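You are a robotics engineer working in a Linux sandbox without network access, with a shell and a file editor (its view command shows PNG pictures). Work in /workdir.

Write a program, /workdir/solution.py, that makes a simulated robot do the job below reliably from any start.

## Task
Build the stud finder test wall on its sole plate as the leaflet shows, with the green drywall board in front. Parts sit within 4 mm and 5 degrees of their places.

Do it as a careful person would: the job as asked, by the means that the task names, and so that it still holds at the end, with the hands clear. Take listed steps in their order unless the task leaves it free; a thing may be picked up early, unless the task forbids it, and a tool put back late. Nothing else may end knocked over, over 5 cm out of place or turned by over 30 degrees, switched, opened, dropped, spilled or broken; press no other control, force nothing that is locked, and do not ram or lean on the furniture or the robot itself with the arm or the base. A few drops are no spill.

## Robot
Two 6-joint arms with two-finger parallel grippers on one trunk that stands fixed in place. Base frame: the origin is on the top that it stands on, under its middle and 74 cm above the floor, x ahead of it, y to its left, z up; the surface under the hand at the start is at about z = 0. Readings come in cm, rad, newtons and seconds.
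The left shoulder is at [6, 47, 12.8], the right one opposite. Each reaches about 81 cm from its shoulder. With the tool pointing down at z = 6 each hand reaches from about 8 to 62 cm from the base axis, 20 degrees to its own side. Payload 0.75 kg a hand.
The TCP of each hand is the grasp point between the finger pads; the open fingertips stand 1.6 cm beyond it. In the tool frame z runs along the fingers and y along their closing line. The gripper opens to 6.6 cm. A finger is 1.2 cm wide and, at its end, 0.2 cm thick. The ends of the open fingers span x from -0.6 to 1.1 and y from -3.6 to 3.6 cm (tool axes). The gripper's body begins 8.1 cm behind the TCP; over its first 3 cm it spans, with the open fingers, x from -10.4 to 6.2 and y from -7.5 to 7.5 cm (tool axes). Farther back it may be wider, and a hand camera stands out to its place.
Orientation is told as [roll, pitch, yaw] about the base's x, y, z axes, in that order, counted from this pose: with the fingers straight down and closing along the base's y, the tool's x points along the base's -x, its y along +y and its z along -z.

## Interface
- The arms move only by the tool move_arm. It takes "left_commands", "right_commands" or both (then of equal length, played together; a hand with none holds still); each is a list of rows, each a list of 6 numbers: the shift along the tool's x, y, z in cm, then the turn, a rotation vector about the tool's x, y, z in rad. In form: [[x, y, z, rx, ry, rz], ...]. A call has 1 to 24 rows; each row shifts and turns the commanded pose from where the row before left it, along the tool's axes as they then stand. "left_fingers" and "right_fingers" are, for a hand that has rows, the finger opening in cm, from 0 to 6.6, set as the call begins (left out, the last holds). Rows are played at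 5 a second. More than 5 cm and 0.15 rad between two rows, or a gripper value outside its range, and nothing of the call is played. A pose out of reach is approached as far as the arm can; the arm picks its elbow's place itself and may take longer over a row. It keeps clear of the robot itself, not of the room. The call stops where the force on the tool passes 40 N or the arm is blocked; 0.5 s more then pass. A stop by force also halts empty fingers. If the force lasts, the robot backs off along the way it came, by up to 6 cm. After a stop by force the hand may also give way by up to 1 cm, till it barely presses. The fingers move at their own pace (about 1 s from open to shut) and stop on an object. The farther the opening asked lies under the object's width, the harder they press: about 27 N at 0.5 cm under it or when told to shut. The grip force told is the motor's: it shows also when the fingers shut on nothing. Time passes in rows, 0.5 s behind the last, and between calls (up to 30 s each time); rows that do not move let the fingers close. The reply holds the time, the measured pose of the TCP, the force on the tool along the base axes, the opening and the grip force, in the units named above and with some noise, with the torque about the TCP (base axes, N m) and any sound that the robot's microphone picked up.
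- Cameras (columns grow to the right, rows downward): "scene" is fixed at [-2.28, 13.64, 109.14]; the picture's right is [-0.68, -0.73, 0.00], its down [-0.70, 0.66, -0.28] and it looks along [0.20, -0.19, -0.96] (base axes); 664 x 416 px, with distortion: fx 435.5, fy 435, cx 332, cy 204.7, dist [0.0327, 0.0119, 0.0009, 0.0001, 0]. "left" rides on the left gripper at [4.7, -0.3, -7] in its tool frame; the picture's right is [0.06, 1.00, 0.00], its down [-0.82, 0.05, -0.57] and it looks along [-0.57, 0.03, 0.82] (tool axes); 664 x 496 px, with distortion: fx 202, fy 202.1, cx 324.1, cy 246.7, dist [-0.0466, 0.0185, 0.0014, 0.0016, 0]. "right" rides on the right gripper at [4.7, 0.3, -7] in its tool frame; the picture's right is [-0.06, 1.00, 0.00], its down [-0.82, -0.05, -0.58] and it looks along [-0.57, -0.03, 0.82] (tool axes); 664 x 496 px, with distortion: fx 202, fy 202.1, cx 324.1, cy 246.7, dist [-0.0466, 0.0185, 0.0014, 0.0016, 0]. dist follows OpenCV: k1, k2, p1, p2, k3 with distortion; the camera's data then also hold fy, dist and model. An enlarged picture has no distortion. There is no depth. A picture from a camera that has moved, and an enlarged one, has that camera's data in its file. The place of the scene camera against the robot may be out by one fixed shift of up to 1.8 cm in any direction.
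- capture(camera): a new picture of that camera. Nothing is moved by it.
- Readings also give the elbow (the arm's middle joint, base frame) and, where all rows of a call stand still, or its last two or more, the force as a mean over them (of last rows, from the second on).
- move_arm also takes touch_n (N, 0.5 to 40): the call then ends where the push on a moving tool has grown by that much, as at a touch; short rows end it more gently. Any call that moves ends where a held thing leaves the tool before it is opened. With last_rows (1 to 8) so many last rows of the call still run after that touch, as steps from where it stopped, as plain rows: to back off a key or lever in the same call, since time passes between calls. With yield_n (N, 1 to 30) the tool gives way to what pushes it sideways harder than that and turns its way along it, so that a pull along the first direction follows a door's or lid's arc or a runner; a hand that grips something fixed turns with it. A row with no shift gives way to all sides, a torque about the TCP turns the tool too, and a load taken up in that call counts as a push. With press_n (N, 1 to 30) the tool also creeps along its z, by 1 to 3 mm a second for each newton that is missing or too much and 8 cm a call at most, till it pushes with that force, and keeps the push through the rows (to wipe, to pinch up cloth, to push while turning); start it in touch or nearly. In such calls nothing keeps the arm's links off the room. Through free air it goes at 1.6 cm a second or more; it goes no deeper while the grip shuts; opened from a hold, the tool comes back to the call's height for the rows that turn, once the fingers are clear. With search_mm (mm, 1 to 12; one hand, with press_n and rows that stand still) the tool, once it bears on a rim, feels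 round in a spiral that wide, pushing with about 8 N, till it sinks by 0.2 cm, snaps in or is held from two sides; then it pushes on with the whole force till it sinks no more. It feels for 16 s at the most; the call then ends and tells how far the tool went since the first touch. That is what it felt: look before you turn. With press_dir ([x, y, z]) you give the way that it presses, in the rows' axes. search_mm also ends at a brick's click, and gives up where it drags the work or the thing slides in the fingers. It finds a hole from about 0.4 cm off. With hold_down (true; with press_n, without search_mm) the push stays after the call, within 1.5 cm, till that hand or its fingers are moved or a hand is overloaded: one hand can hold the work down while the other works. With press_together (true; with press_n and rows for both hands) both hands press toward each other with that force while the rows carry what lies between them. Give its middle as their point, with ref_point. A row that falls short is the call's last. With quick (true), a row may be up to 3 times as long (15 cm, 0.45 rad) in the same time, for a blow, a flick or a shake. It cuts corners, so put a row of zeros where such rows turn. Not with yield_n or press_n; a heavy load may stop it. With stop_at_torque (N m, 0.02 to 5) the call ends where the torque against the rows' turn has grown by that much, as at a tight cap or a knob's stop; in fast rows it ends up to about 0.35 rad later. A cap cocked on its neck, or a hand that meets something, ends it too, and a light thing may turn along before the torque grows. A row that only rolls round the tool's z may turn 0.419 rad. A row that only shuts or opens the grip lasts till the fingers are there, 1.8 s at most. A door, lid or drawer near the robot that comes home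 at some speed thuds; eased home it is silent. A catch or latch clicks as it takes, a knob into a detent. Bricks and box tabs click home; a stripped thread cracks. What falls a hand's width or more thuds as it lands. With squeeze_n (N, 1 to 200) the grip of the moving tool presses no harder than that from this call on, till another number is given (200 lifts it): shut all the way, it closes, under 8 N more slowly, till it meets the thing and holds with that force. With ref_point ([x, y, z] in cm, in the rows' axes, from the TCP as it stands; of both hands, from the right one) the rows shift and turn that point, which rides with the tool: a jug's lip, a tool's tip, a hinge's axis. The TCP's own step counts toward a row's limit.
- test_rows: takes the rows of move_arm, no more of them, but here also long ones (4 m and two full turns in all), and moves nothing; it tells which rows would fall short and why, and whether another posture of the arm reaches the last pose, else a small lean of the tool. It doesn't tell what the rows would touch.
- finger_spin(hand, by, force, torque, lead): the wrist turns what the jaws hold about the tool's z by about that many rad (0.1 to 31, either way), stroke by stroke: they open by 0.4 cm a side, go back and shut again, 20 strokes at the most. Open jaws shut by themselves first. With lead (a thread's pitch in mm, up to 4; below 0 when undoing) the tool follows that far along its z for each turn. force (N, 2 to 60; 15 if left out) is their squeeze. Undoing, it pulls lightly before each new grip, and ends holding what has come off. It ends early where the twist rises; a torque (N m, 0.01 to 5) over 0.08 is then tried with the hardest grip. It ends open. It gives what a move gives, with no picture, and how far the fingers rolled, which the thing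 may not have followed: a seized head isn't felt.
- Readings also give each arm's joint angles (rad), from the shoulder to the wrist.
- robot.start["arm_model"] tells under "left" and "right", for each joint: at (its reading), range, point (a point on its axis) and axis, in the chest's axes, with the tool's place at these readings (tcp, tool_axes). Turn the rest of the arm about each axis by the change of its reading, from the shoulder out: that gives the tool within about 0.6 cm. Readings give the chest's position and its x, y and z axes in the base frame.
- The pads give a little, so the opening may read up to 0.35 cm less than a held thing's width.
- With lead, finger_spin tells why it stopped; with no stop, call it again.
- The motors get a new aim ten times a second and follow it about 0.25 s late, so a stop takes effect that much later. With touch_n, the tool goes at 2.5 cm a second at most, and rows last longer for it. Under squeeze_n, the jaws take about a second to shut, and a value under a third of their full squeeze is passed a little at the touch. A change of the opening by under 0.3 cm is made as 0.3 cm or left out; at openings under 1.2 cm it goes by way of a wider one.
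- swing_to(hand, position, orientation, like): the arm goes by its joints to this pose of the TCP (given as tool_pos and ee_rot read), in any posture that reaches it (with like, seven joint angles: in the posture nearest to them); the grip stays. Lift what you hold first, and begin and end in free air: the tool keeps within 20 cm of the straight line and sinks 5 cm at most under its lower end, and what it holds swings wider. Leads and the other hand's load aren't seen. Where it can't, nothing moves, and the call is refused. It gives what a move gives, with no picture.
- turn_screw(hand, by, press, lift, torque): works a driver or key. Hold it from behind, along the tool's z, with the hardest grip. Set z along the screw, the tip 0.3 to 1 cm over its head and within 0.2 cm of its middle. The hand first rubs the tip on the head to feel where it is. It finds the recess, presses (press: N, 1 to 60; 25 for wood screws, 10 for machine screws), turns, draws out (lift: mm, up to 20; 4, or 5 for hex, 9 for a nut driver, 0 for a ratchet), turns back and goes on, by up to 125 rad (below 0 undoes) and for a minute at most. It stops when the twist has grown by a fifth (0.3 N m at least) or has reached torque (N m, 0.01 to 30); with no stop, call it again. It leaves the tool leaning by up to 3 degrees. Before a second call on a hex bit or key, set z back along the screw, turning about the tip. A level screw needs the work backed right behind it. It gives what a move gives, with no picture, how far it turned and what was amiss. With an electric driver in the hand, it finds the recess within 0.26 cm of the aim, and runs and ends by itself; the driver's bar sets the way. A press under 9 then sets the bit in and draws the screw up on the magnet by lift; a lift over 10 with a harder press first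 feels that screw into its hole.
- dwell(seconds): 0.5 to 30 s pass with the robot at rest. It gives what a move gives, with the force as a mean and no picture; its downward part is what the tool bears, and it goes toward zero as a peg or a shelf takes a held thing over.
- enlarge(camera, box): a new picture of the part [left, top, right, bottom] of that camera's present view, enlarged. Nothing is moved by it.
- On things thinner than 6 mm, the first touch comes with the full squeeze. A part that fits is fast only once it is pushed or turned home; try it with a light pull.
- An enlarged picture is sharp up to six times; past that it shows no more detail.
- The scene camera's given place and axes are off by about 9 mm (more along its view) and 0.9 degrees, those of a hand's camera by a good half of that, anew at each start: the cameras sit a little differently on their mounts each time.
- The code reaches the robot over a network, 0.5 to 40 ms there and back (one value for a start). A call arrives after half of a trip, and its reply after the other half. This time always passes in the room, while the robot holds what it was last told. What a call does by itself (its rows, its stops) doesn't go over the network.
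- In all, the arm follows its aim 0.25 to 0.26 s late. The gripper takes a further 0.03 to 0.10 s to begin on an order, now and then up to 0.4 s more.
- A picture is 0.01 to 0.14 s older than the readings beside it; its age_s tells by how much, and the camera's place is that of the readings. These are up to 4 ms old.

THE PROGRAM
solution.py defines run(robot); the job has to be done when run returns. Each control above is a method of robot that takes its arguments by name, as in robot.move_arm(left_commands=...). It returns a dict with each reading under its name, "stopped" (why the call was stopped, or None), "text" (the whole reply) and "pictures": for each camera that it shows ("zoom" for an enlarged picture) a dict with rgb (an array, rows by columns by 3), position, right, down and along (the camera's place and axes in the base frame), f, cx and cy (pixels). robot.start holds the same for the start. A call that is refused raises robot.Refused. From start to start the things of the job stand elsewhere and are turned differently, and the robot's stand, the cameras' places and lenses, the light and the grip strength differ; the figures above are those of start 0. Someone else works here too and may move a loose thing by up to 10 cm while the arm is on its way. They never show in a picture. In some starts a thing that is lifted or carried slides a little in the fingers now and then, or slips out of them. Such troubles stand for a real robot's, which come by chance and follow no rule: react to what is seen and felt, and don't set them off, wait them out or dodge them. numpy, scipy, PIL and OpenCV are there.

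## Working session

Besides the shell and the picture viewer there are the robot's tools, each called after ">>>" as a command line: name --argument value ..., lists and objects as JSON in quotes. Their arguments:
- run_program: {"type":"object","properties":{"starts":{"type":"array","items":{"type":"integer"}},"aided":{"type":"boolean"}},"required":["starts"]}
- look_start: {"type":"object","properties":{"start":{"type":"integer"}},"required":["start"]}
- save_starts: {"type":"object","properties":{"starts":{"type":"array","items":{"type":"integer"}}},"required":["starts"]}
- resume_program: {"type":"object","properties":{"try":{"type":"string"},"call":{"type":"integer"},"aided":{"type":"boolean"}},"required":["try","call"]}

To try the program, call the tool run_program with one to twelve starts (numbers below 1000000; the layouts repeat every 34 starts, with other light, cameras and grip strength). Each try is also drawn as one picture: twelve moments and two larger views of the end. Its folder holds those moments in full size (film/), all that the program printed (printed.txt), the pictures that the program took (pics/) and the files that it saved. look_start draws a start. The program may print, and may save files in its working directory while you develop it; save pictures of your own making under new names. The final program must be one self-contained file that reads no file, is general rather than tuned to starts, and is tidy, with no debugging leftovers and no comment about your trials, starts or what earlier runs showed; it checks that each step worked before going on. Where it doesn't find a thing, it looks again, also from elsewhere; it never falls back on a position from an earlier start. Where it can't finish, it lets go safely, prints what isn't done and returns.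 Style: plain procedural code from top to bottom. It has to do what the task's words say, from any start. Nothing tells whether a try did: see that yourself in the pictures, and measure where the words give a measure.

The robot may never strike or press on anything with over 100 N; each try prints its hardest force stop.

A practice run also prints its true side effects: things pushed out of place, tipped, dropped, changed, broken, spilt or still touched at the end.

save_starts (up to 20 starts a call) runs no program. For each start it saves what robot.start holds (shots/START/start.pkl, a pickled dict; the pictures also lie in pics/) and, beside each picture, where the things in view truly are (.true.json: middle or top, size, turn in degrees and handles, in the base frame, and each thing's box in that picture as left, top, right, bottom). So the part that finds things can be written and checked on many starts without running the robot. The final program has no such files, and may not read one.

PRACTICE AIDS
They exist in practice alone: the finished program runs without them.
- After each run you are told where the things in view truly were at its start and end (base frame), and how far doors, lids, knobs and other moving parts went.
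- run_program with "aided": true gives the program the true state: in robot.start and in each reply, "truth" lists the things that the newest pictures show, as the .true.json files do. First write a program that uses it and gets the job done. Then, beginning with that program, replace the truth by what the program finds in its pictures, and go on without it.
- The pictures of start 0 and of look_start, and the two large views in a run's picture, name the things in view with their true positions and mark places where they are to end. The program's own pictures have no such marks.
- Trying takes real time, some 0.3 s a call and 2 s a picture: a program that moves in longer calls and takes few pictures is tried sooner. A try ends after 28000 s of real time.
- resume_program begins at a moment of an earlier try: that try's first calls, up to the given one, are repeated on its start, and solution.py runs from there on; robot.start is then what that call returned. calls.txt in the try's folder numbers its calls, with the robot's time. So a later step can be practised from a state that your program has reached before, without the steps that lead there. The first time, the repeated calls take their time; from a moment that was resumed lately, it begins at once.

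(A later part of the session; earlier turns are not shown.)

```bash
cd /workdir && cat src/30_vision.py
```

```text
# ---------------------------------------------------------------- pictures
# A view is a picture without distortion, with the pose of the hand that took it and that pose's
# covariance.  A thing is a dict with a "shape", a pose "T" and, while held, a "hand" and a "grip".

def new_view(picture, hand, T, cov, mount):
    lens = np.array([picture["f"], picture.get("fy", picture["f"]), picture["cx"], picture["cy"]])
    rgb = picture["rgb"].astype(np.float32)
    clear = np.ones(rgb.shape[:2], np.uint8)
    if "dist" in picture:
        K = np.array([[lens[0], 0, lens[2]], [0, lens[1], lens[3]], [0, 0, 1]])
        maps = cv2.initUndistortRectifyMap(K, np.array(picture["dist"], float), None, K,
                                           rgb.shape[1::-1], cv2.CV_32FC1)
        rgb = cv2.remap(rgb, *maps, cv2.INTER_CUBIC, borderMode=cv2.BORDER_REPLICATE)
        clear = cv2.remap(clear, *maps, cv2.INTER_NEAREST)
    clear = cv2.erode(clear, np.ones((7, 7)), borderValue=0)
    image = cv2.GaussianBlur(rgb, (0, 0), 0.6)
    grain = np.median(np.abs(image[:, 2:] - image[:, :-2]))
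    return dict(image=image, lens=lens, depth=np.float32(clear) * 500, grain=grain, hand=hand,
                T=T, prior=T, cov=cov, mount=mount, zoom=max(1, lens[0] / 300), maps={})


def camera_of(view):
    return view["T"] @ view["mount"]


def to_pixels(view, X):
    return X[..., :2] / np.maximum(X[..., 2:], 0.3) * view["lens"][:2] + view["lens"][2:]


def pixel_of(view, points):
    return to_pixels(view, apply(inverse(camera_of(view)), points))


def lookup(view, X):
    """Rows and columns of points in the camera's frame, and whether they are in clear view."""
    height, width = view["depth"].shape
    pixel = to_pixels(view, X) + 0.5
    col = np.clip(pixel[..., 0], 0, width - 1).astype(int)
    row = np.clip(pixel[..., 1], 0, height - 1).astype(int)
    return row, col, (X[..., 2] < view["depth"][row, col]) & (X[..., 2] > 1)


def mask_fingers(view, opening):
    for side in (-1, 1):
        p = finger_points(opening, side)
        corners = [p["heel"], p["tip"], p["outer"], p["knee"], p["knee"] + (0, side * 15, 0),
                   (-2, side * 20, -7.5), (-2, p["inner"][1], -7.5), p["inner"]]
        polygon = np.int32(to_pixels(view, apply(inverse(view["mount"]), corners)))
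        cv2.fillPoly(view["depth"], [polygon], 0)
        cv2.polylines(view["depth"], [polygon], True, 0, int(view["lens"][0] / 35))


def edge_points(edges, T):
    """Edge samples at poses T in the camera's frame: points, directions in the picture, shown."""
    R, origin = np.swapaxes(T[..., :3, :3], -1, -2), T[..., None, :3, 3]
    X, tangent = edges[:, :3] @ R + origin, edges[:, 3:6] @ R
    first, second = ((edges[:, i:i + 3] @ R * X).sum(-1) <= 0 for i in (6, 9))
    shown = np.where(edges[:, 13] < 0, first ^ second, first | second)
    if edges[:, 12].any():
        side = np.cross(tangent, X)
        reach = np.maximum((side ** 2).sum(-1) - edges[:, 12] ** 2, 0.01)
        X = X + side * (edges[:, 12] / np.sqrt(reach))[..., None]
    return X, tangent[..., :2] * X[..., 2:] - X[..., :2] * tangent[..., 2:], shown


def solids(things, grow=0.0):
    """The boxes of things: the poses that take a point into each box's frame, and half sizes."""
    boxes = [(shift(*np.negative(middle)) @ inverse(thing["T"]), np.add(half, grow))
             for thing in things for middle, half in thing["shape"]["boxes"]]
    return (np.array([box[0] for box in boxes]).reshape(-1, 4, 4),
            np.array([box[1] for box in boxes]).reshape(-1, 1, 3))


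def first_hit(boxes, eye, points):
    """Where the ray from the eye to each point first meets a box, as a share of the way."""
    start = apply(boxes[0], eye[None])
    ray = apply(boxes[0], points) - start + 1e-9
    a, b = (-boxes[1] - start) / ray, (boxes[1] - start) / ray
    enter, leave = np.minimum(a, b).max(-1), np.maximum(a, b).min(-1)
    return np.where((enter < leave) & (leave > 0), enter, np.inf).min(0, initial=np.inf)


def hidden(boxes, eye, points):
    return first_hit(boxes, eye, points) < 1


def behind(view, things):
    """A copy of the view in which what lies behind the things no longer counts as in view."""
    height, width = view["depth"].shape
    pixels = np.stack(np.meshgrid(np.arange(1.5, width, 4), np.arange(1.5, height, 4)), -1)
    rays = np.dstack([(pixels - view["lens"][2:]) / view["lens"][:2], np.ones(pixels.shape[:2])])
    camera = camera_of(view)
    depth = first_hit(solids(things), camera[:3, 3], apply(camera, rays.reshape(-1, 3)))
    depth = cv2.resize(np.float32(depth.clip(0, 500).reshape(rays.shape[:2])), (width, height),
                       interpolation=cv2.INTER_NEAREST)
    return dict(view, depth=np.minimum(view["depth"], depth + 1.0))


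def edges_in_view(view, thing, others):
    """The edge samples that a view shows, their points and their directions in the picture."""
    camera, edges = camera_of(view), thing["shape"]["edges"]
    X, along, shown = edge_points(edges, inverse(camera) @ thing["T"])
    shown &= lookup(view, X)[2] & (np.linalg.norm(along, axis=1) > 0.08 * X[:, 2])
    points = apply(camera, X[shown])
    covered = hidden(solids(others, 0.03), camera[:3, 3], points)
    if thing["shape"]["kind"] != "pipe":
        covered |= hidden(solids([thing], -0.03), camera[:3, 3], points)
    shown[shown] = ~covered
    return edges[shown], X[shown], unit(along[shown])


def find_edges(view, thing, others, radius):
    """For each edge sample in view, up to three edges of the picture within radius pixels."""
    edges, X, along = edges_in_view(view, thing, others)
    if not len(edges):
        return None
    pixel = to_pixels(view, X)
    across = np.c_[-along[:, 1], along[:, 0]]
    steps = np.arange(-radius - 1, radius + 1.01, 0.5)
    profile = 0
    for aside in (-2, -1, 0, 1, 2):
        spot = np.float32((pixel + aside * along)[:, None] + steps[:, None] * across[:, None])
        profile = profile + cv2.remap(view["image"], spot, None, cv2.INTER_LINEAR) / 5
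    slope = profile[:, 2:] - profile[:, :-2]
    strength = np.sqrt((slope ** 2).mean(-1)) * ((edges[:, 13:] <= 0) | (slope.sum(-1) > 0))
    before, peak, after = strength[:, :-2], strength[:, 1:-1], strength[:, 2:]
    floor = 0.8 + 0.6 * view["grain"]
    weight = (peak > before) * (peak >= after) * np.clip((peak - floor) / (peak + 3 * floor), 0, 1)
    place = steps[2:-2] + 0.25 * (before - after) / np.minimum(before - 2 * peak + after, -1e-6)
    best = np.argsort(-weight, axis=1)[:, :3]
    offset = np.take_along_axis(place, best, 1).clip(-radius, radius)
    return dict(edges=edges, across=across, place=(pixel * across).sum(1)[:, None] + offset,
                weight=np.take_along_axis(weight, best, 1))


def edge_errors(view, thing, found, scale):
    """Each sample's distance from its likeliest edge, its weight, its point and the gradient."""
    camera = camera_of(view)
    X = edge_points(found["edges"], inverse(camera) @ thing["T"])[0]
    error = (to_pixels(view, X) * found["across"]).sum(1)[:, None] - found["place"]
    weight = found["weight"] / (1 + (error / scale) ** 2) ** 2
    best = (np.arange(len(X)), weight.argmax(1))
    slope = found["across"] * view["lens"][:2] / X[:, 2:]
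    gradient = np.c_[slope, -(slope * X[:, :2]).sum(1) / X[:, 2]] @ camera[:3, :3].T
    return error[best], weight[best], apply(camera, X), gradient


def fit(views, things, spreads, radii, blockers=()):
    """Adjust the views' hands, and the things named in spreads, till the edges match.

    A spread gives the six standard deviations of a thing's pose: in its own frame, or in the
    tool's frame if it is held.  Each thing is given "seen" and "matched" counts of its samples.
    """
    holders = {view["hand"]: i for i, view in reversed(list(enumerate(views)))}
    slots = {name: len(views) + i for i, name in enumerate(spreads)}
    starts = [view["prior"] for view in views]
    starts += [things[name]["grip" if things[name].get("hand") else "T"] for name in spreads]
    priors = [np.linalg.inv(view["cov"]) for view in views]
    priors += [np.diag(1 / np.square(spread)) for spread in spreads.values()]
    x = np.zeros((len(starts), 6))
    x[:len(views)] = [untwist(inverse(view["prior"]) @ view["T"]) for view in views]

    def update():
        for i, view in enumerate(views):
            view["T"] = starts[i] @ twist(x[i])
        for name, i in slots.items():
            if things[name].get("hand"):
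                things[name]["grip"] = twist(x[i]) @ starts[i]
            else:
                things[name]["T"] = starts[i] @ twist(x[i])
        for thing in things.values():
            if thing.get("hand") in holders:
                thing["T"] = views[holders[thing["hand"]]]["T"] @ thing["grip"]

    update()
    for radius in radii:
        marks = []
        for (i, view), (name, thing) in itertools.product(enumerate(views), things.items()):
            others = [other for other in things.values() if other is not thing] + list(blockers)
            found = find_edges(view, thing, others, radius * view["zoom"])
            if found:
                marks.append((i, name, found))
        for scale in (0.6, 0.4, 0.3, 0.3):
            normal, pull = np.zeros((x.size, x.size)), np.zeros(x.size)
            for i, prior in enumerate(priors):
                normal[6 * i:6 * i + 6, 6 * i:6 * i + 6] = prior
                pull[6 * i:6 * i + 6] = prior @ x[i]
            for i, name, found in marks:
                view, thing = views[i], things[name]
                error, weight, points, gradient = edge_errors(
                    view, thing, found, scale * radius * view["zoom"])
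                movers = [(i, view["T"], -1)]
                pivot = thing["T"]
                if thing.get("hand") in holders:
                    pivot = views[holders[thing["hand"]]]["T"]
                    movers.append((holders[thing["hand"]], pivot, 1))
                if name in slots:
                    movers.append((slots[name], pivot, 1))
                J = np.zeros((len(error), x.size))
                for slot, frame, sign in movers:
                    g = sign * gradient @ frame[:3, :3]
                    J[:, 6 * slot:6 * slot + 6] += np.c_[g, np.cross(apply(inverse(frame), points), g)]
                weight = weight / view["zoom"]
                normal += J.T @ (J * weight[:, None])
                pull += J.T @ (weight * error)
            x -= np.linalg.solve(normal, pull).reshape(-1, 6)
            update()
    cov = np.linalg.inv(normal)
    for i, view in enumerate(views):
        view["fitted"] = cov[6 * i:6 * i + 6, 6 * i:6 * i + 6]
    for thing in things.values():
        thing["seen"] = thing["matched"] = 0
    for i, name, found in marks:
        error, weight = edge_errors(views[i], things[name], found, 1.0)[:2]
        things[name]["seen"] += len(error)
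        things[name]["matched"] += np.sum((weight > 0.02) & (abs(error) < 0.8 * views[i]["zoom"]))


def edge_map(view, slack):
    """For each of eight directions, how near each pixel is to an edge that runs that way."""
    if slack not in view["maps"]:
        image = cv2.GaussianBlur(view["image"], (0, 0), 0.8)
        dx, dy = (np.int16(10 * cv2.Sobel(image, cv2.CV_32F, *d)) for d in ((1, 0), (0, 1)))
        floor = 50 + 35 * view["grain"]
        ridge = cv2.Canny(dx, dy, floor, 1.6 * floor, L2gradient=True) > 0
        channel = (np.float32(dx) ** 2 + np.float32(dy) ** 2).argmax(-1)[..., None]
        angle = np.arctan2(np.take_along_axis(dx, channel, 2), -np.take_along_axis(dy, channel, 2))
        layers = []
        for k in range(8):
            chosen = ridge & (np.cos(2 * angle[..., 0] - k * np.pi / 4) > np.cos(44 * DEG))
            distance = cv2.distanceTransform(np.uint8(~chosen), cv2.DIST_L2, 3)
            near = np.exp(-0.5 * (np.minimum(distance, 50) / slack) ** 2)
            layers.append(near - 0.6 * cv2.GaussianBlur(near, (0, 0), 4 * slack) - 0.25)
        view["maps"][slack] = np.float16(layers)
    return view["maps"][slack]


def colour_map(view, colour):
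    """How well each pixel matches a colour, with the grey table taken as neutral."""
    if colour not in view["maps"]:
        level = np.log(view["image"].clip(0) + 4)
        tint = level[..., ::2] - level[..., 1:2]
        plain = (abs(tint) < 0.22).all(-1) & (view["depth"] > 0) & (level[..., 1] > 3.8)
        if plain.sum() > 2000:
            tint = tint - np.median(tint[plain], axis=0)
        miss = (tint - COLOURS[colour][:2]) / COLOURS[colour][2:]
        view["maps"][colour] = np.float16(np.exp(-0.25 * (miss ** 2).sum(-1)) - 0.5)
    return view["maps"][colour]


def scores(views, shape, poses, slack, samples=110):
    """How well the views agree with the shape lying at each of the poses."""
    edges = shape["edges"][::max(1, len(shape["edges"]) // samples)]
    total = np.zeros(len(poses))
    for view, first in itertools.product(views, range(0, len(poses), 4000)):
        T = inverse(camera_of(view)) @ poses[first:first + 4000]
        X, along, shown = edge_points(edges, T)
        row, col, clear = lookup(view, X)
        way = np.rint(np.arctan2(along[..., 1], along[..., 0]) * 8 / np.pi).astype(int) % 8
        match = np.float32(edge_map(view, slack)[way, row, col])
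        score = (match * (shown & clear)).sum(1) / max(1, len(edges))
        if "skin" in shape:
            R = np.swapaxes(T[:, :3, :3], 1, 2)
            X = shape["skin"][:, :3] @ R + T[:, None, :3, 3]
            row, col, clear = lookup(view, X)
            clear &= (shape["skin"][:, 3:] @ R * X).sum(-1) <= 0
            match = np.float32(colour_map(view, shape["colour"])[row, col])
            score += (np.minimum(match, 0.15) * clear).sum(1) / len(shape["skin"])
        total[first:first + 4000] += score
    return total


def best_guess(views, shape, cov, place):
    """The move, within a covariance, after which the views best show a shape; place gives its poses."""
    random, best = np.random.default_rng(0), np.zeros(6)
    for width, slack in ((1.6, 3.0), (0.4, 1.2)):
        steps = best + random.normal(size=(2000, 6)) * np.linspace(0, width, 2000)[:, None]
        moves = np.array([twist(move) for move in steps @ np.linalg.cholesky(cov).T])
        total = sum(scores([view], shape, place(moves), slack * view["zoom"]) for view in views)
        choice = np.argmax(total - 0.003 * (steps ** 2).sum(1))
        best = steps[choice]
    return moves[choice]


def grid(turned, xs, ys, zs=(0,)):
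    """Each of some poses at each of a grid of shifts."""
    shifts = np.array(list(itertools.product(xs, ys, zs)))
    poses = np.repeat(np.array(turned)[None], len(shifts), axis=0)
    poses[..., :3, 3] += shifts[:, None]
    return poses.reshape(-1, 4, 4)


def ticks(reach, step):
    return np.arange(-int(reach / step), int(reach / step) + 1) * step
```

```bash
cd /workdir && cat src/40_arms.py src/50_paths.py
```

```text
# ---------------------------------------------------------------- arms
# An arm is a dict with its joint readings "q" and the joints last commanded, "aim".  Its "errors"
# lead from the readings to the truth: a twist of the base, a lasting offset and a passing slack
# for each joint, and a twist of the tool.  They are estimated by a Kalman filter.

SLACK = np.array([0.25, 0.3, 0.3, 0.35, 0.35, 0.35]) * DEG


def new_arm(hand):
    spread = np.r_[1.8, 1.8, 0.3, np.array([0.3, 0.3, 2.0, 0.8, 0.8, 1.0, 3.0, 2.5, 2.5]) * DEG, SLACK,
                   0.15, 0.1, 0.2, np.full(3, 0.6 * DEG)]
    return dict(hand=hand, errors=np.zeros(24), cov=np.diag(spread ** 2), q=None, aim=None,
                play=np.zeros(6), in_step=False)


def links(hand, q):
    """Poses of the upper arm, the forearm and the tool at joint angles q."""
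    upper = shift(*SHOULDERS[hand]) @ spin(2, q[..., 0]) @ spin(1, q[..., 1] + CROOK)
    fore = upper @ shift(0, 0, UPPER_ARM) @ spin(1, q[..., 2] - CROOK)
    wrist = fore @ shift(0, 0, FOREARM) @ spin(2, q[..., 3]) @ spin(1, q[..., 4])
    return upper, fore, wrist @ spin(2, q[..., 5]) @ shift(0, 0, WRIST)


def solve(hand, T):
    """Joint angles, with the elbow up, that put the tool at T."""
    x, y, z = np.moveaxis(T[..., :3, 3] - WRIST * T[..., :3, 2] - SHOULDERS[hand], -1, 0)
    waist, reach = np.arctan2(y, x), np.sqrt(x * x + y * y + z * z)
    upper, fore = (np.arccos(z / reach) + sign * np.arccos(
        np.clip((a * a + reach ** 2 - b * b) / (2 * a * reach), -1, 1))
        for sign, a, b in ((-1, UPPER_ARM, FOREARM), (1, FOREARM, UPPER_ARM)))
    W = spin(1, -fore) @ spin(2, -waist) @ T
    return np.stack([waist, upper - CROOK, fore - upper + CROOK, np.arctan2(W[..., 1, 2], W[..., 0, 2]),
                     np.arccos(W[..., 2, 2].clip(-1, 1)), np.arctan2(W[..., 2, 1], -W[..., 2, 0])], -1)


def true_links(arm, q, errors=None):
    errors = arm["errors"] if errors is None else errors
    upper, fore, tool = links(arm["hand"], q + errors[6:12] + errors[12:18])
    base = twist(errors[:6])
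    return base @ upper, base @ fore, base @ tool @ twist(errors[18:])


def tool_of(arm):
    return true_links(arm, arm["q"])[2]


def joints_for(arm, T):
    """The readings at which the tool truly is at T; not a number where it cannot get there."""
    errors = arm["errors"]
    true = solve(arm["hand"], inverse(twist(errors[:6])) @ T @ inverse(twist(errors[18:])))
    q = true - errors[6:12] - errors[12:18]
    within = ((q > LOWEST) & (q < HIGHEST)).all(-1) & (true[..., 2] > LOWEST[2])
    return np.where(within[..., None], q, np.nan)


def droop(q):
    """How far the arm's weight pulls each joint past its aim."""
    upper, fore = np.sin(q[..., 1] + CROOK), np.sin(q[..., 1] + q[..., 2])
    none = 0 * upper
    return np.stack([none, 0.15 + 0.78 * upper + 0.63 * fore, 0.6 * fore, none, none, none], -1) * DEG


def friction(q):
    """How far each joint's aim has to lead before it moves; the shoulder's grows with its load."""
    return np.array([0.3, 0.06, 0.38, 0, 0, 0.14]) * DEG + (0, 0.58, 0, 0, 0, 0) * abs(droop(q))


def gap_to_base(arm, q):
    """How far the hand is from where the robot would halt it, short of that arm's own base."""
    corners = [(x, y, -9.5) for x, wide in ((3, 7.5), (-3, 7.5), (6.2, 2), (-5, 0)) for y in (-wide, wide)]
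    points = apply(links(arm["hand"], q)[2], corners) - SHOULDERS[arm["hand"]]
    radius, height = np.linalg.norm(points[..., :2], axis=-1), points[..., 2]
    return np.maximum(radius - 10.4 + 0.3 * np.maximum(height + 0.8, 0), height - 8.2).min(-1)


def take_reading(arm, q):
    """Note new readings; the further the joints went, the less of their old slack is left."""
    if arm["q"] is not None:
        kept = np.exp(-np.abs(q - arm["q"]).sum() / 1.2)
        arm["errors"][12:18] *= kept
        arm["cov"][12:18] *= kept
        arm["cov"][:, 12:18] *= kept
        arm["cov"][12:18, 12:18] += np.diag((1 - kept ** 2) * SLACK ** 2)
    arm["q"] = q


def sensitivity(arm, q):
    """How the tool's true pose at q changes with each of the arm's errors."""
    back = inverse(true_links(arm, q)[2])
    return np.array([untwist(back @ true_links(arm, q, arm["errors"] + 1e-5 * e)[2]) / 1e-5
                     for e in np.eye(24)]).T


def expect(arm, view):
    """Give a view the pose at which the arm's errors put it, and that pose's covariance."""
    view["slopes"] = sensitivity(arm, view["q"])
    view["T"] = view["prior"] = true_links(arm, view["q"])[2]
    view["cov"] = view["slopes"] @ arm["cov"] @ view["slopes"].T
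    view["cov"] += np.diag(np.square([0.01] * 3 + [0.03 * DEG] * 3))


def learn(arm, view):
    """Correct the arm's errors by what the fit of a view has shown."""
    gain = arm["cov"] @ view["slopes"].T @ np.linalg.inv(view["cov"])
    arm["errors"] += gain @ untwist(inverse(view["prior"]) @ view["T"])
    arm["cov"] -= gain @ (view["cov"] - view["fitted"]) @ gain.T
    arm["cov"] = (arm["cov"] + arm["cov"].T) / 2
    arm["cov"][12:18, 12:18] += np.eye(6) * (0.06 * DEG) ** 2
    for _ in range(2):
        arm["errors"] += gain @ untwist(inverse(true_links(arm, view["q"])[2]) @ view["T"])


def arm_solids(arm, q=None, opening=None):
    upper, fore, tool = true_links(arm, arm["q"] if q is None else q)
    return [solid(upper, (-8, 3, -4.5, 4.5, -3, UPPER_ARM + 3)),
            solid(fore, (-3.3, 3.3, -3.5, 3.5, -3, FOREARM + 2)),
            hand_solid(tool, arm["opening"] if opening is None else opening)]


# ---------------------------------------------------------------- moving
# The world is a dict with the "robot", its "arms" and the "things" that have been found.

def ask(world, control, **arguments):
    try:
        return getattr(world["robot"], control)(**arguments)
    except world["robot"].Refused as refusal:
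        raise Trouble(f"{control} was refused: {refusal}")


def read_tool(reply, hand):
    rotation = Rotation.from_euler("xyz", reply[hand + "_ee_rot"]).as_matrix()
    return pose(rotation, reply[hand + "_tool_pos"]) @ DOWN


def note(world, reply):
    for hand, arm in world["arms"].items():
        take_reading(arm, solve(hand, read_tool(reply, hand)))
        arm["opening"] = reply[hand + "_opening"]
    for thing in world["things"].values():
        if thing.get("hand"):
            thing["T"] = tool_of(world["arms"][thing["hand"]]) @ thing["grip"]


def rows_of(hand, aims):
    """The rows that lead from the first joint aim through the others."""
    poses = links(hand, np.array(aims))[2]
    return [untwist(inverse(a) @ b).tolist() for a, b in zip(poses, poses[1:])]


def play(world, hand, aims, opening=None):
    """Send the hand through a list of joint aims."""
    arm = world["arms"][hand]
    aims = [arm["aim"], *aims]
    sizes = np.linalg.norm(np.reshape(rows_of(hand, aims), (-1, 2, 3)), axis=2) / (4.5, 0.135)
    aims = np.vstack([np.linspace(a, b, int(size.max()) + 2)[1:] for a, b, size in zip(aims, aims[1:], sizes)])
    fingers = {} if opening is None else {hand + "_fingers": float(min(opening, WIDE_OPEN))}
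    lag = arm["aim"] - arm["q"]
    for batch in np.split(aims, range(24, len(aims), 24)):
        reply = ask(world, "move_arm", **{hand + "_commands": rows_of(hand, [arm["aim"], *batch])}, **fingers)
        note(world, reply)
        trouble = reply["stopped"] or "out of reach" in reply["text"] and "out of reach"
        arm["aim"] = batch[-1]
        if trouble:
            arm.update(aim=arm["q"] - droop(arm["q"]), play=np.zeros(6), in_step=False)
        for name, thing in world["things"].items():
            if thing.get("hand") == hand and (arm["opening"] < thing["width"] - 0.45 or "left the tool" in reply["text"]):
                del thing["hand"]
                raise Trouble(f"the {name} slipped out of the fingers")
        if trouble:
            raise Trouble(f"the {hand} arm was stopped: {trouble}")
    band = friction(arm["q"])
    arm["play"] = np.clip(arm["play"] + arm["aim"] - arm["q"] - lag, -band, band)


def rest(world, hand, rows=1, opening=None):
    play(world, hand, [world["arms"][hand]["aim"]] * rows, opening)


def swing(world, hand, q):
    """Go by the joints to a pose nearby, which sets the command afresh."""
    T = links(hand, q)[2]
    angles = Rotation.from_matrix((T @ DOWN)[:3, :3]).as_euler("xyz")
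    reply = ask(world, "swing_to", hand=hand, position=T[:3, 3].tolist(), orientation=angles.tolist())
    note(world, reply)
    world["arms"][hand].update(aim=q, play=np.zeros(6), in_step=not reply["stopped"])


def pace(hand, path, step):
    """Aims along a path of joint angles, about step cm apart, that start and stop gently."""
    places = links(hand, path)[2][:, :3, 3]
    lengths = np.maximum(np.linalg.norm(np.diff(places, axis=0), axis=1),
                         32 * np.abs(np.diff(path, axis=0)).sum(1) / 1.4)
    along = np.r_[0, np.cumsum(lengths + 1e-9)]
    count = int(along[-1] / step + 1.9 * min(1, along[-1] / step)) + 1
    speed = np.minimum(np.minimum(np.arange(count), np.arange(count)[::-1]) + 1, 3)
    marks = along[-1] * np.cumsum(speed) / speed.sum()
    return np.stack([np.interp(marks, along, joint) for joint in path.T], 1)


def between(A, B, count):
    """Poses on the straight way from A to B."""
    move = untwist(inverse(A) @ B)
    return np.array([A @ twist(move * share) for share in np.linspace(0, 1, count)])


def follow(world, hand, path, step):
    """Take the joints along a path.  Each is first taken through its dead band, and none sets out
    far ahead of where it is, so that whatever is in the way is only pressed lightly."""
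    arm = world["arms"][hand]
    if np.isnan(path).any():
        raise Trouble(f"the {hand} arm cannot reach")
    way, band = path[-1] - arm["q"], friction(arm["q"])
    lead = np.where(abs(way) > 0.07 * DEG, np.sign(way) * band - arm["play"], 0)
    most = band + 0.8 * DEG
    lead = np.clip(arm["aim"] + lead - arm["q"] + droop(arm["q"]), -most, most)
    aims = pace(hand, np.vstack([arm["q"], path]), step)
    aims = aims - droop(aims) + lead
    play(world, hand, np.vstack([aims, aims[-1]]))


def glide(world, hand, T, step=1.0):
    """Move the tool straight to T."""
    arm = world["arms"][hand]
    follow(world, hand, joints_for(arm, between(tool_of(arm), T, 8)[1:]), step)


def nod(arm, q, points, depth):
    """Joints that lower points on the tool by the shoulder alone, which strays least from its line."""
    point = apply(true_links(arm, q)[2], points).mean(0)
    return q + np.eye(6)[1] * depth / np.linalg.norm(point[:2] - SHOULDERS[arm["hand"]][:2])


def trim(arm, T, points):
    """Joints that bring points on the tool near to where T puts them, without bending the wrist,
    which only moves in jerks."""
    def error(q):
        tool = true_links(arm, q)[2]
        return np.r_[(apply(tool, points) - apply(T, points)).ravel(), 2 * untwist(inverse(T) @ tool)[3:]]

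    smooth = np.eye(6)[[0, 1, 2, 5]]
    slopes = np.array([error(arm["q"] + 1e-4 * joint) - error(arm["q"]) for joint in smooth]).T / 1e-4
    return arm["q"] - np.linalg.lstsq(slopes, error(arm["q"]), rcond=None)[0] @ smooth


def miss(arm, q, T, points):
    """How far points on the tool are from where T puts them: sideways and in height."""
    error = apply(true_links(arm, q)[2], points) - apply(T, points)
    return np.array([np.linalg.norm(error[:, :2], axis=1).max(), abs(error[:, 2]).max()])


def settle(world, hand, T, sideways, height, points=(PAD,), tries=5, step=1.5):
    """Go to T, and correct till the points are that near; the demand eases with each try."""
    arm = world["arms"][hand]
    for attempt in range(tries):
        allowed, off = np.array([sideways, height]) * (1 + attempt / tries), miss(arm, arm["q"], T, points)
        if (off < allowed).all():
            return
        q = trim(arm, T, points)
        askew = np.linalg.norm(untwist(inverse(T) @ true_links(arm, q)[2])[3:])
        if off.max() < 1.2 and askew < 1.2 * DEG and (miss(arm, q, T, points) < 0.6 * allowed).all():
            follow(world, hand, q[None], step)
        else:
            glide(world, hand, T, step)


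# ---------------------------------------------------------------- paths

def surface(boxes, spacing):
    """Points on the faces of boxes."""
    points = []
    for middle, half in boxes:
        marks = [np.linspace(-1, 1, int(np.ceil(2 * abs(h) / spacing)) + 1) for h in half]
        lattice = np.array(list(itertools.product(*marks)))
        points.append(middle + lattice[(abs(lattice) == 1).any(1)] * half)
    return np.vstack(points)


def room(world):
    """The table; the post and a wall at either side of the bench; and the arms' bases."""
    sole = world["things"].get("sole plate")
    left, right = (side * max(ELBOW_ROOM, BENCH + side * sole["T"][1, 3] if sole else 0)
                   for side in (1, -1))
    bases = [solid(twist(arm["errors"][:6]) @ shift(*SHOULDERS[hand][:2], 0),
                   (-18, 10, -10, 10, 0, 2.5), (-14, 5.5, -5.5, 5.5, 0, 16))
             for hand, arm in world["arms"].items()]
    return [solid(np.eye(4), (-99, 99, -99, 99, -99, 0)),
            solid(np.eye(4), (-99, 99, left, 199, 0, 99), (-99, 99, -199, right, 0, 99),
                  (-6, 6, -6, 6, 0, 7), (-16, 3, -3, 3, 0, 60), (-25, 3, -10, 10, 50, 80))] + bases


def obstacles(world, hand, without=(), more=()):
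    """Boxes for the room, the other arm, and the things that this hand does not hold."""
    things = [thing for name, thing in world["things"].items()
              if name not in without and thing.get("hand") != hand]
    return solids(things + room(world) + arm_solids(world["arms"][OTHER[hand]]) + list(more))


def outline_of_hand(world, hand, opening):
    """Points on the hand and on what it holds, in the tool frame."""
    points = [surface(hand_solid(None, opening)["shape"]["boxes"], 2.4)]
    points += [apply(thing["grip"], surface(thing["shape"]["boxes"], 2.0))
               for thing in world["things"].values() if thing.get("hand") == hand]
    return np.vstack(points)


def distances(boxes, points):
    """The distance of each point from the nearest of the boxes; below zero within one."""
    middle = (points.min(0) + points.max(0)) / 2
    away = np.linalg.norm(np.maximum(abs(apply(boxes[0], middle[None])) - boxes[1], 0), axis=-1)[:, 0]
    near = away <= max(away.min(), np.linalg.norm(points - middle, axis=1).max() + 9)
    outside = abs(apply(boxes[0][near], points)) - boxes[1][near]
    return (np.linalg.norm(np.maximum(outside, 0), axis=-1) + np.minimum(outside.max(-1), 0)).min(0)


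def clearance(arm, q, points, boxes):
    """The gap between the boxes and the arm with the points on its hand, at readings q."""
    upper, fore, tool = true_links(arm, q)
    bones = np.vstack([apply(upper, [(-2, 0, z) for z in (16, 21, 26, 31)]),
                       apply(fore, [(0, 0, z) for z in range(4, 31, 4)])])
    return min(distances(boxes, apply(tool, points)).min(), distances(boxes, bones).min() - 4,
               3 * gap_to_base(arm, q))


def bearings(hand, T):
    """A tool pose as azimuth, radius and height about the shoulder, then yaw, lean and tilt."""
    x, y = T[:2, 3] - SHOULDERS[hand][:2]
    yaw, pitch, tilt = Rotation.from_matrix((T @ DOWN)[:3, :3]).as_euler("ZYX")
    azimuth = np.arctan2(y, x)
    return np.array([azimuth, np.hypot(x, y), T[2, 3], wrap(yaw - azimuth), -pitch, tilt])


def from_bearings(hand, u):
    azimuth, radius, height, yaw, lean, tilt = np.moveaxis(np.asarray(u, float), -1, 0)
    T = spin(2, azimuth + yaw) @ spin(1, -lean) @ spin(0, tilt) @ DOWN
    T[..., :3, 3] = np.stack([radius * np.cos(azimuth), radius * np.sin(azimuth), height], -1)
    T[..., :2, 3] += SHOULDERS[hand][:2]
    return T


def span(a, b):
    return np.linalg.norm((b - a) * (45, 1, 1, 12, 15, 15), axis=-1)


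def route(world, hand, goal, opening, gap):
    """Legs of joint angles that take the tool to a goal which has at least that gap around it."""
    arm = world["arms"][hand]
    boxes, points = obstacles(world, hand), outline_of_hand(world, hand, opening)
    ends = np.array([bearings(hand, tool_of(arm)), bearings(hand, goal)])
    end_joints = [arm["q"], joints_for(arm, goal)]
    if np.isnan(end_joints[1]).any():
        raise Trouble(f"the {hand} arm cannot reach")
    end_gaps = np.array([clearance(arm, q, points, boxes) for q in end_joints])
    if end_gaps[1] < gap:
        raise Trouble(f"no room for the {hand} arm")

    def leg(a, b, margin):
        """The joints from a to b, if the gaps on the way keep to the margin or widen towards it."""
        u = np.linspace(a, b, int(span(a, b) / 2) + 3)
        path = joints_for(arm, from_bearings(hand, u))
        path[span(u, ends[0]) < 1e-6] = arm["q"]
        if np.isnan(path[[0, -1]]).any():
            return None
        if not (abs(np.diff(path, axis=0)) < 0.3).all():
            path = np.linspace(path[0], path[-1], len(u))
        needed = np.minimum(margin, (end_gaps - 0.25 + 0.07 * margin * span(u[:, None], ends)).min(1))
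        order = np.argsort(np.arange(len(u)) * 0.618 % 1)
        return path if all(clearance(arm, path[i], points, boxes) >= needed[i] for i in order) else None

    random = np.random.default_rng(0)
    for margin in (4.0, 2.5, 1.2):
        direct = leg(*ends, margin)
        if direct is not None:
            return [direct]
        vias = []
        for end, far in (ends, ends[::-1]):
            tries = end + random.uniform((-0.35, -18, -2, -0.3, 0, 0), (0.35, 4, 24, 0.3, 0, 0), (70, 6))
            tries[::2] = end + (tries[::2] - end) * (0.1, 0.6, 1, 0, 0, 0)
            tries = sorted(tries, key=lambda via: span(end, via) + span(via, far))
            vias.append([end] + [via for via in tries if leg(end, via, margin) is not None][:24])
        ways = [[ends[0], a, b, ends[1]] for a, b in itertools.product(*vias)]
        for way in sorted(ways, key=lambda way: span(np.array(way[1:]), np.array(way[:-1])).sum()):
            if leg(way[1], way[2], margin) is not None:
                legs = [leg(a, b, margin) for a, b in zip(way, way[1:]) if span(a, b) > 1e-6]
                if all(path is not None for path in legs):
                    return legs
    raise Trouble(f"no free way for the {hand} arm")


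def travel(world, hand, goal, opening=None, gap=-0.5):
    arm = world["arms"][hand]
    legs = route(world, hand, goal, max(arm["opening"], opening or 0), gap)
    if not arm["in_step"]:
        swing(world, hand, arm["q"] - droop(arm["q"]))
    for path in legs:
        aims = pace(hand, np.vstack([arm["aim"], path[1:] - droop(path[1:])]), 3.6)
        play(world, hand, np.vstack([aims] + [aims[-1]] * 2 * (path is legs[-1])), opening)


def station(hand, inward, radius, height, lean):
    """A pose with the hand turned inward, by that many degrees, from straight ahead."""
    return from_bearings(hand, (-SIDE[hand] * inward * DEG, radius, height, 0, lean * DEG, 0))


def park(world, hand):
    home = station(hand, 22, 20, 34, 3)
    if np.linalg.norm(tool_of(world["arms"][hand])[:3, 3] - home[:3, 3]) > 3:
        travel(world, hand, home, WIDE_OPEN)
```

```bash
cd /workdir && cat src/60_seeing.py
```

```text
# ---------------------------------------------------------------- finding things

def camera_pose(picture):
    left, _, right = np.linalg.svd(np.stack([picture[k] for k in ("right", "down", "along")], 1))
    return pose(left @ right, picture["position"])


def calibrate_mount(world, hand):
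    """Find where the hand's camera sits against the fingers, which it always has in view."""
    arm = world["arms"][hand]
    rest(world, hand, 8)
    picture = ask(world, "capture", camera=hand)["pictures"][hand]
    told = inverse(links(hand, arm["q"])[2]) @ camera_pose(picture)
    view = new_view(picture, hand, np.eye(4), 1e-10 * np.eye(6), told)
    shape = fingers_shape(arm["opening"])
    poses = grid([np.eye(4)], ticks(1.4, 0.2), ticks(1.4, 0.2), ticks(1.8, 0.2))
    fingers = dict(shape=shape, hand=hand, grip=poses[scores([view], shape, poses, 3).argmax()])
    fit([view], {"fingers": fingers}, {"fingers": [0.5] * 3 + [0.4 * DEG] * 3}, (8, 5, 3, 2))
    arm.update(mount=inverse(fingers["grip"]) @ told, picture=picture)


def blank_view(arm):
    """A view that only tells what the hand's camera would have in sight."""
    view = new_view(arm["picture"], arm["hand"], tool_of(arm), None, arm["mount"])
    mask_fingers(view, arm["opening"])
    return view


def view_from(arm, picture):
    """The view of a picture just taken."""
    view = dict(new_view(picture, arm["hand"], None, None, arm["mount"]), q=arm["q"])
    mask_fingers(view, arm["opening"])
    expect(arm, view)
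    return view


def look(world, hand):
    return view_from(world["arms"][hand], ask(world, "capture", camera=hand)["pictures"][hand])


def look_closely(world, hand, points):
    """An enlarged view of the part of the picture that holds the points."""
    arm = world["arms"][hand]
    whole = blank_view(arm)
    size = np.array(whole["depth"].shape[::-1])
    pixels = pixel_of(whole, points).clip(0, size)
    half = size * np.clip((np.ptp(pixels, axis=0) / size).max() + 0.05, 1 / 4, 1) / 2
    middle = np.clip((pixels.min(0) + pixels.max(0)) / 2, half, size - half)
    box = np.int32(np.r_[middle - half, middle + half]).tolist()
    return view_from(arm, ask(world, "enlarge", camera=hand, box=box)["pictures"]["zoom"])


def agreement(thing):
    """The share of a thing's edge samples that the last fit matched."""
    return thing["matched"] / (thing["seen"] + 6)


def upright(thing):
    return thing["T"][2, 2] > np.cos(15 * DEG)


def merit(*things):
    return sum(1.5 * thing["matched"] - 0.5 * thing["seen"] for thing in things)


def resting_spread(thing):
    """How far off a rough guess at a loose thing may be, in its own frame."""
    kind = thing["shape"]["kind"]
    up = abs(thing["T"][2, :3]) > 0.7
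    spread = np.r_[np.where(up, 0.03, 1.5), np.where(up, 10 * DEG, 1e-4)]
    if upright(thing) and kind in ("pipe", "board"):
        spread[3:5] = 4 * DEG, 4 * DEG if kind == "pipe" else 0.2 * DEG
    return spread


def sole_in(view, xs, ys, yaws):
    """Search one view for the sole plate."""
    shape = sole_shape()
    poses = grid([flat(0, 0, 0, yaw) for yaw in yaws], xs, ys)
    trials = []
    for i in np.argsort(-scores([view], shape, poses, 3, 60))[:4]:
        sole, copy = dict(shape=shape, T=poses[i]), dict(view)
        fit([copy], {"sole": sole}, {"sole": [9, 9, 1e-3, 1e-4, 1e-4, 0.5]}, (8, 5, 3, 2))
        trials.append(dict(sole, relative=inverse(sole["T"]) @ copy["T"]))
    best = max(trials, key=lambda sole: sole["matched"])
    return best if best["matched"] > 130 and agreement(best) > 0.7 else None


def find_sole(world, views):
    """Settle where the sole plate is, and let it correct the arms and their views."""
    sightings = [None] * len(views)
    for i in list(range(len(views))) * 2:
        found = [sole["T"] for sole in sightings if sole]
        if found and not sightings[i]:
            x, y = found[0][:2, 3]
            sightings[i] = sole_in(views[i], x + ticks(9, 0.8), y + ticks(9, 0.8),
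                                   yaw_of(found[0]) + ticks(15 * DEG, 5 * DEG))
        elif not found:
            sightings[i] = sole_in(views[i], np.arange(12, 50, 0.9), ticks(35, 0.9),
                                   ticks(48 * DEG, 6 * DEG) - 90 * DEG)
    means = [np.mean([sole["T"] for sole, view in zip(sightings, views)
                      if sole and view["hand"] == hand] or np.nan, axis=0) for hand in HANDS]
    if any(np.isnan(mean).any() for mean in means):
        return False
    mean = np.mean(means, axis=0)
    sole = world["things"]["sole plate"] = dict(shape=sole_shape(), T=flat(*mean[:3, 3], yaw_of(mean)))
    now = {hand: arm["q"] for hand, arm in world["arms"].items()}
    for view, sighting in sorted(zip(views, sightings), key=lambda pair: not pair[1]):
        arm = world["arms"][view["hand"]]
        take_reading(arm, view["q"])
        expect(arm, view)
        if sighting:
            view["T"] = sole["T"] @ sighting["relative"]
            fit([view], {"sole plate": sole}, {}, (3, 2))
            learn(arm, view)
            view["prior"], view["cov"] = view["T"], view["fitted"]
    for hand, arm in world["arms"].items():
        take_reading(arm, now[hand])
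    return True


def stances(shape, fallen):
    """The ways in which a thing may rest, turned all round, with its middle on the z axis."""
    kind, (middle, half) = shape["kind"], shape["boxes"][0]
    if fallen:
        ways = {"stud": [(spin(1, 90 * DEG), half[0], 180, 10), (spin(0, 90 * DEG), half[1], 180, 10)],
                "pipe": [(spin(1, 90 * DEG), half[0], 90, 6)],
                "board": [(spin(0, 90 * DEG), half[1], 180, 6)]}.get(kind, [])
    else:
        ways = {"stud": [(np.eye(4), half[2], 90, 15)],
                "plate": [(np.eye(4), half[2], 180, 6)],
                "pipe": [(spin(1, tilt * DEG), half[2] + 0.6, 180, step)
                         for tilt, step in ((0, 360), (4, 60), (8, 36))],
                "board": [(spin(0, tilt * DEG), middle[2] + 0.8, 90, 6) for tilt in (-7, 0, 7)],
                "leaflet": [(np.eye(4), half[2], 48, 4)]}[kind]
    return [flat(0, 0, height, (yaw - 90) * DEG) @ T @ shift(*np.negative(middle))
            for T, height, reach, step in ways for yaw in np.arange(-reach, reach, step)]


def middle_of(thing):
    return apply(thing["T"], thing["shape"]["boxes"][0][0])


def sketch(shape, height, fallen):
    """What shows of a thing however it is turned: its colour, and the sides of a slim one."""
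    kind, none = shape["kind"], (0, 0, 0)
    core, edges = [(0, 0, height * share) for share in (0.6, 0.9, 1.2, 1.5, 1.8)], np.zeros((0, 14))
    if kind == "plate":
        core = rectangle(0, 0, 1.8, 2.8, 2.8)
    elif kind == "leaflet":
        core = rectangle(0, 0, 13, 4, 20)
    elif kind != "board" and not fallen:
        radius = shape["boxes"][0][1][1]
        edges = np.vstack([line(core[0], core[-1], none, none, 1.5, 0, r) for r in (-radius, radius)])
    return dict(colour=shape["colour"], edges=edges, skin=np.c_[core, np.zeros_like(core)])


def evidence(views, thing):
    """How strongly the views bear out a thing that has been fitted to them, even if half hidden."""
    each = [scores([view], thing["shape"], thing["T"][None], 1.5)[0] for view in views]
    bonus = 3 * max(0, thing["matched"] / (thing["seen"] + 60) - 0.7)
    plain = max(each) + bonus / 4 > 0.13 and agreement(thing) > 0.42
    return (np.maximum(each, -0.1).sum() + max(each) + bonus) * plain


def trial_at(views, shape, T, others):
    """A loose thing fitted to the views, starting out at T."""
    thing = dict(shape=shape, T=T)
    thing["spread"] = resting_spread(thing)
    fit([dict(view) for view in views], {"it": thing}, {"it": thing["spread"]}, (4, 3, 2), others)
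    return dict(thing, evidence=evidence(views, thing))


def search(world, name, views, around, fallen):
    """The likeliest matches for a thing in views: around a place, or anywhere within reach."""
    shape = kit()[name]
    turned = stances(shape, fallen)
    others = [thing for key, thing in world["things"].items() if name not in key]
    views = [behind(view, [thing for thing in others if thing["shape"].get("kind") != "leaflet"])
             for view in views]
    if not turned:
        return []
    xs, ys = np.arange(-12, 66, 0.7), ticks(72, 0.7)
    if shape["kind"] == "leaflet":
        xs, ys = np.arange(30, 70, 1.6), ticks(50, 1.6)
    elif around is not None:
        xs, ys = around[0] + ticks(13, 0.7), around[1] + ticks(13, 0.7)
    height = apply(turned[0], shape["boxes"][0][0])[2]
    spots = grid([np.eye(4)], xs, ys)
    spots = spots[distances(solids(others), spots[:, :3, 3] + (0, 0, height + 0.5)) > 0.3]
    spots = spots[np.argsort(-scores(views, sketch(shape, height, fallen), spots, 4))]
    poses = (spots[:min(1500, 30000 // len(turned)), None] @ np.array(turned)).reshape(-1, 4, 4)
    score = scores(views, shape, poses, 2.5, 50)
    middles, trials = apply(poses, [shape["boxes"][0][0]])[:, 0], []
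    for _ in range(3):
        best = score.argmax()
        score[np.linalg.norm(middles - middles[best], axis=1) < 3] = -np.inf
        pivot = shift(*middles[best])
        turns = [pivot @ spin(2, yaw * DEG) @ inverse(pivot) @ poses[best] for yaw in (-6, -2, 0, 2, 6)]
        near = grid(turns, ticks(0.7, 0.3), ticks(0.7, 0.3))
        trials.append(trial_at(views, shape, near[scores(views, shape, near, 1.5).argmax()], others))
    best = max(trials, key=lambda trial: trial["evidence"] + agreement(trial))
    if agreement(best) < 0.8:
        cov = np.diag(np.minimum(best["spread"], np.repeat((0.5, 4 * DEG), 3)) ** 2)
        move = best_guess(views, shape, cov, lambda moves: best["T"] @ moves)
        trials.append(trial_at(views, shape, best["T"] @ move, others))
    return trials


def remember(world, name, thing):
    """Note where a loose thing is, and the block or stand that holds it upright."""
    things, kind = world["things"], thing["shape"]["kind"]
    things[name] = thing
    if kind in ("pipe", "board") and upright(thing) and distance_from_wall(world, thing) > 0:
        length, width = (3.2, 3.2) if kind == "pipe" else (8.3, 2.8)
        things[name + " holder"] = solid(flat(*thing["T"][:2, 3], 0, yaw_of(thing["T"])),
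                                         (-length, length, -width, width, 0, 3))


def distance_from_wall(world, thing):
    """How far a thing's middle is beside the sole plate."""
    sole = world["things"]["sole plate"]
    return (abs(apply(inverse(sole["T"]), middle_of(thing))) - sole["shape"]["boxes"][0][1])[:2].max()


def tour(world, stations):
    """Views of the table from both hands."""
    views = []
    for hand in HANDS:
        for place in stations:
            try:
                travel(world, hand, station(hand, *place), WIDE_OPEN, gap=1.3)
            except Trouble:
                continue
            views.append(look(world, hand))
        park(world, hand)
    return views


def confirm(world, name, views, last):
    """Look for a thing where it was last or, if that was over its place, in the opening below."""
    things, guesses = world["things"], [(last["T"], resting_spread(last))]
    if name != "leaflet" and distance_from_wall(world, last) < 0 and "places" in world:
        seat = min(seats(world, name), key=lambda seat: abs(wrap(yaw_of(seat) - yaw_of(last["T"]))))
        guesses = [(seat, SNUG_SPREAD), (last["T"], SEAT_SPREAD),
                   (raised(seat, GATES[last["shape"]["kind"]][-1]), SEAT_SPREAD)]
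    trials = []
    for T, spread in guesses:
        thing = dict(shape=last["shape"], T=T, spread=spread)
        fit([dict(view) for view in views], {name: thing}, {name: spread}, (4, 3, 2), things.values())
        if evidence(views, thing) > 0.9 or agreement(thing) > 0.8:
            trials.append(thing)
    return max(trials, key=lambda thing: agreement(thing) + 0.06 * (thing["spread"] is SNUG_SPREAD),
               default=None)


def hunt(world, name, views, last):
    """Search for a thing: first around where it was last, and also lying down if it may have fallen."""
    best = dict(evidence=0.6)
    ways = itertools.product((middle_of(last), None), (False, True)) if last else [(None, False)]
    for around, fallen in ways:
        if best["evidence"] < 1.6:
            best = max([best] + search(world, name, views, around, fallen), key=lambda t: t["evidence"])
    return best if "T" in best else None


def take_stock(world):
    """Look over the table, from more places if need be, till every loose thing is found."""
    things, last, views = world["things"], world["last seen"], []
    for hand in HANDS:
        park(world, hand)
    last.update({name: things.pop(name) for name in kit() if name in things and not things[name].get("seated")})
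    for stations in ROUNDS:
        views += tour(world, stations)
        if "sole plate" not in things and not find_sole(world, views):
            continue
        for finder, name in itertools.product((confirm, hunt), kit()):
            if name in things or finder is confirm and name not in last:
                continue
            thing = finder(world, name, views, last.get(name))
            if thing and name != "leaflet":
                fit(views, {name: thing}, {name: thing["spread"]}, (4, 3, 2), things.values())
                for view in views:
                    view["prior"], view["cov"] = view["T"], view["fitted"]
            if thing:
                remember(world, name, thing)
        if all(name in things for name in kit()):
            return
```

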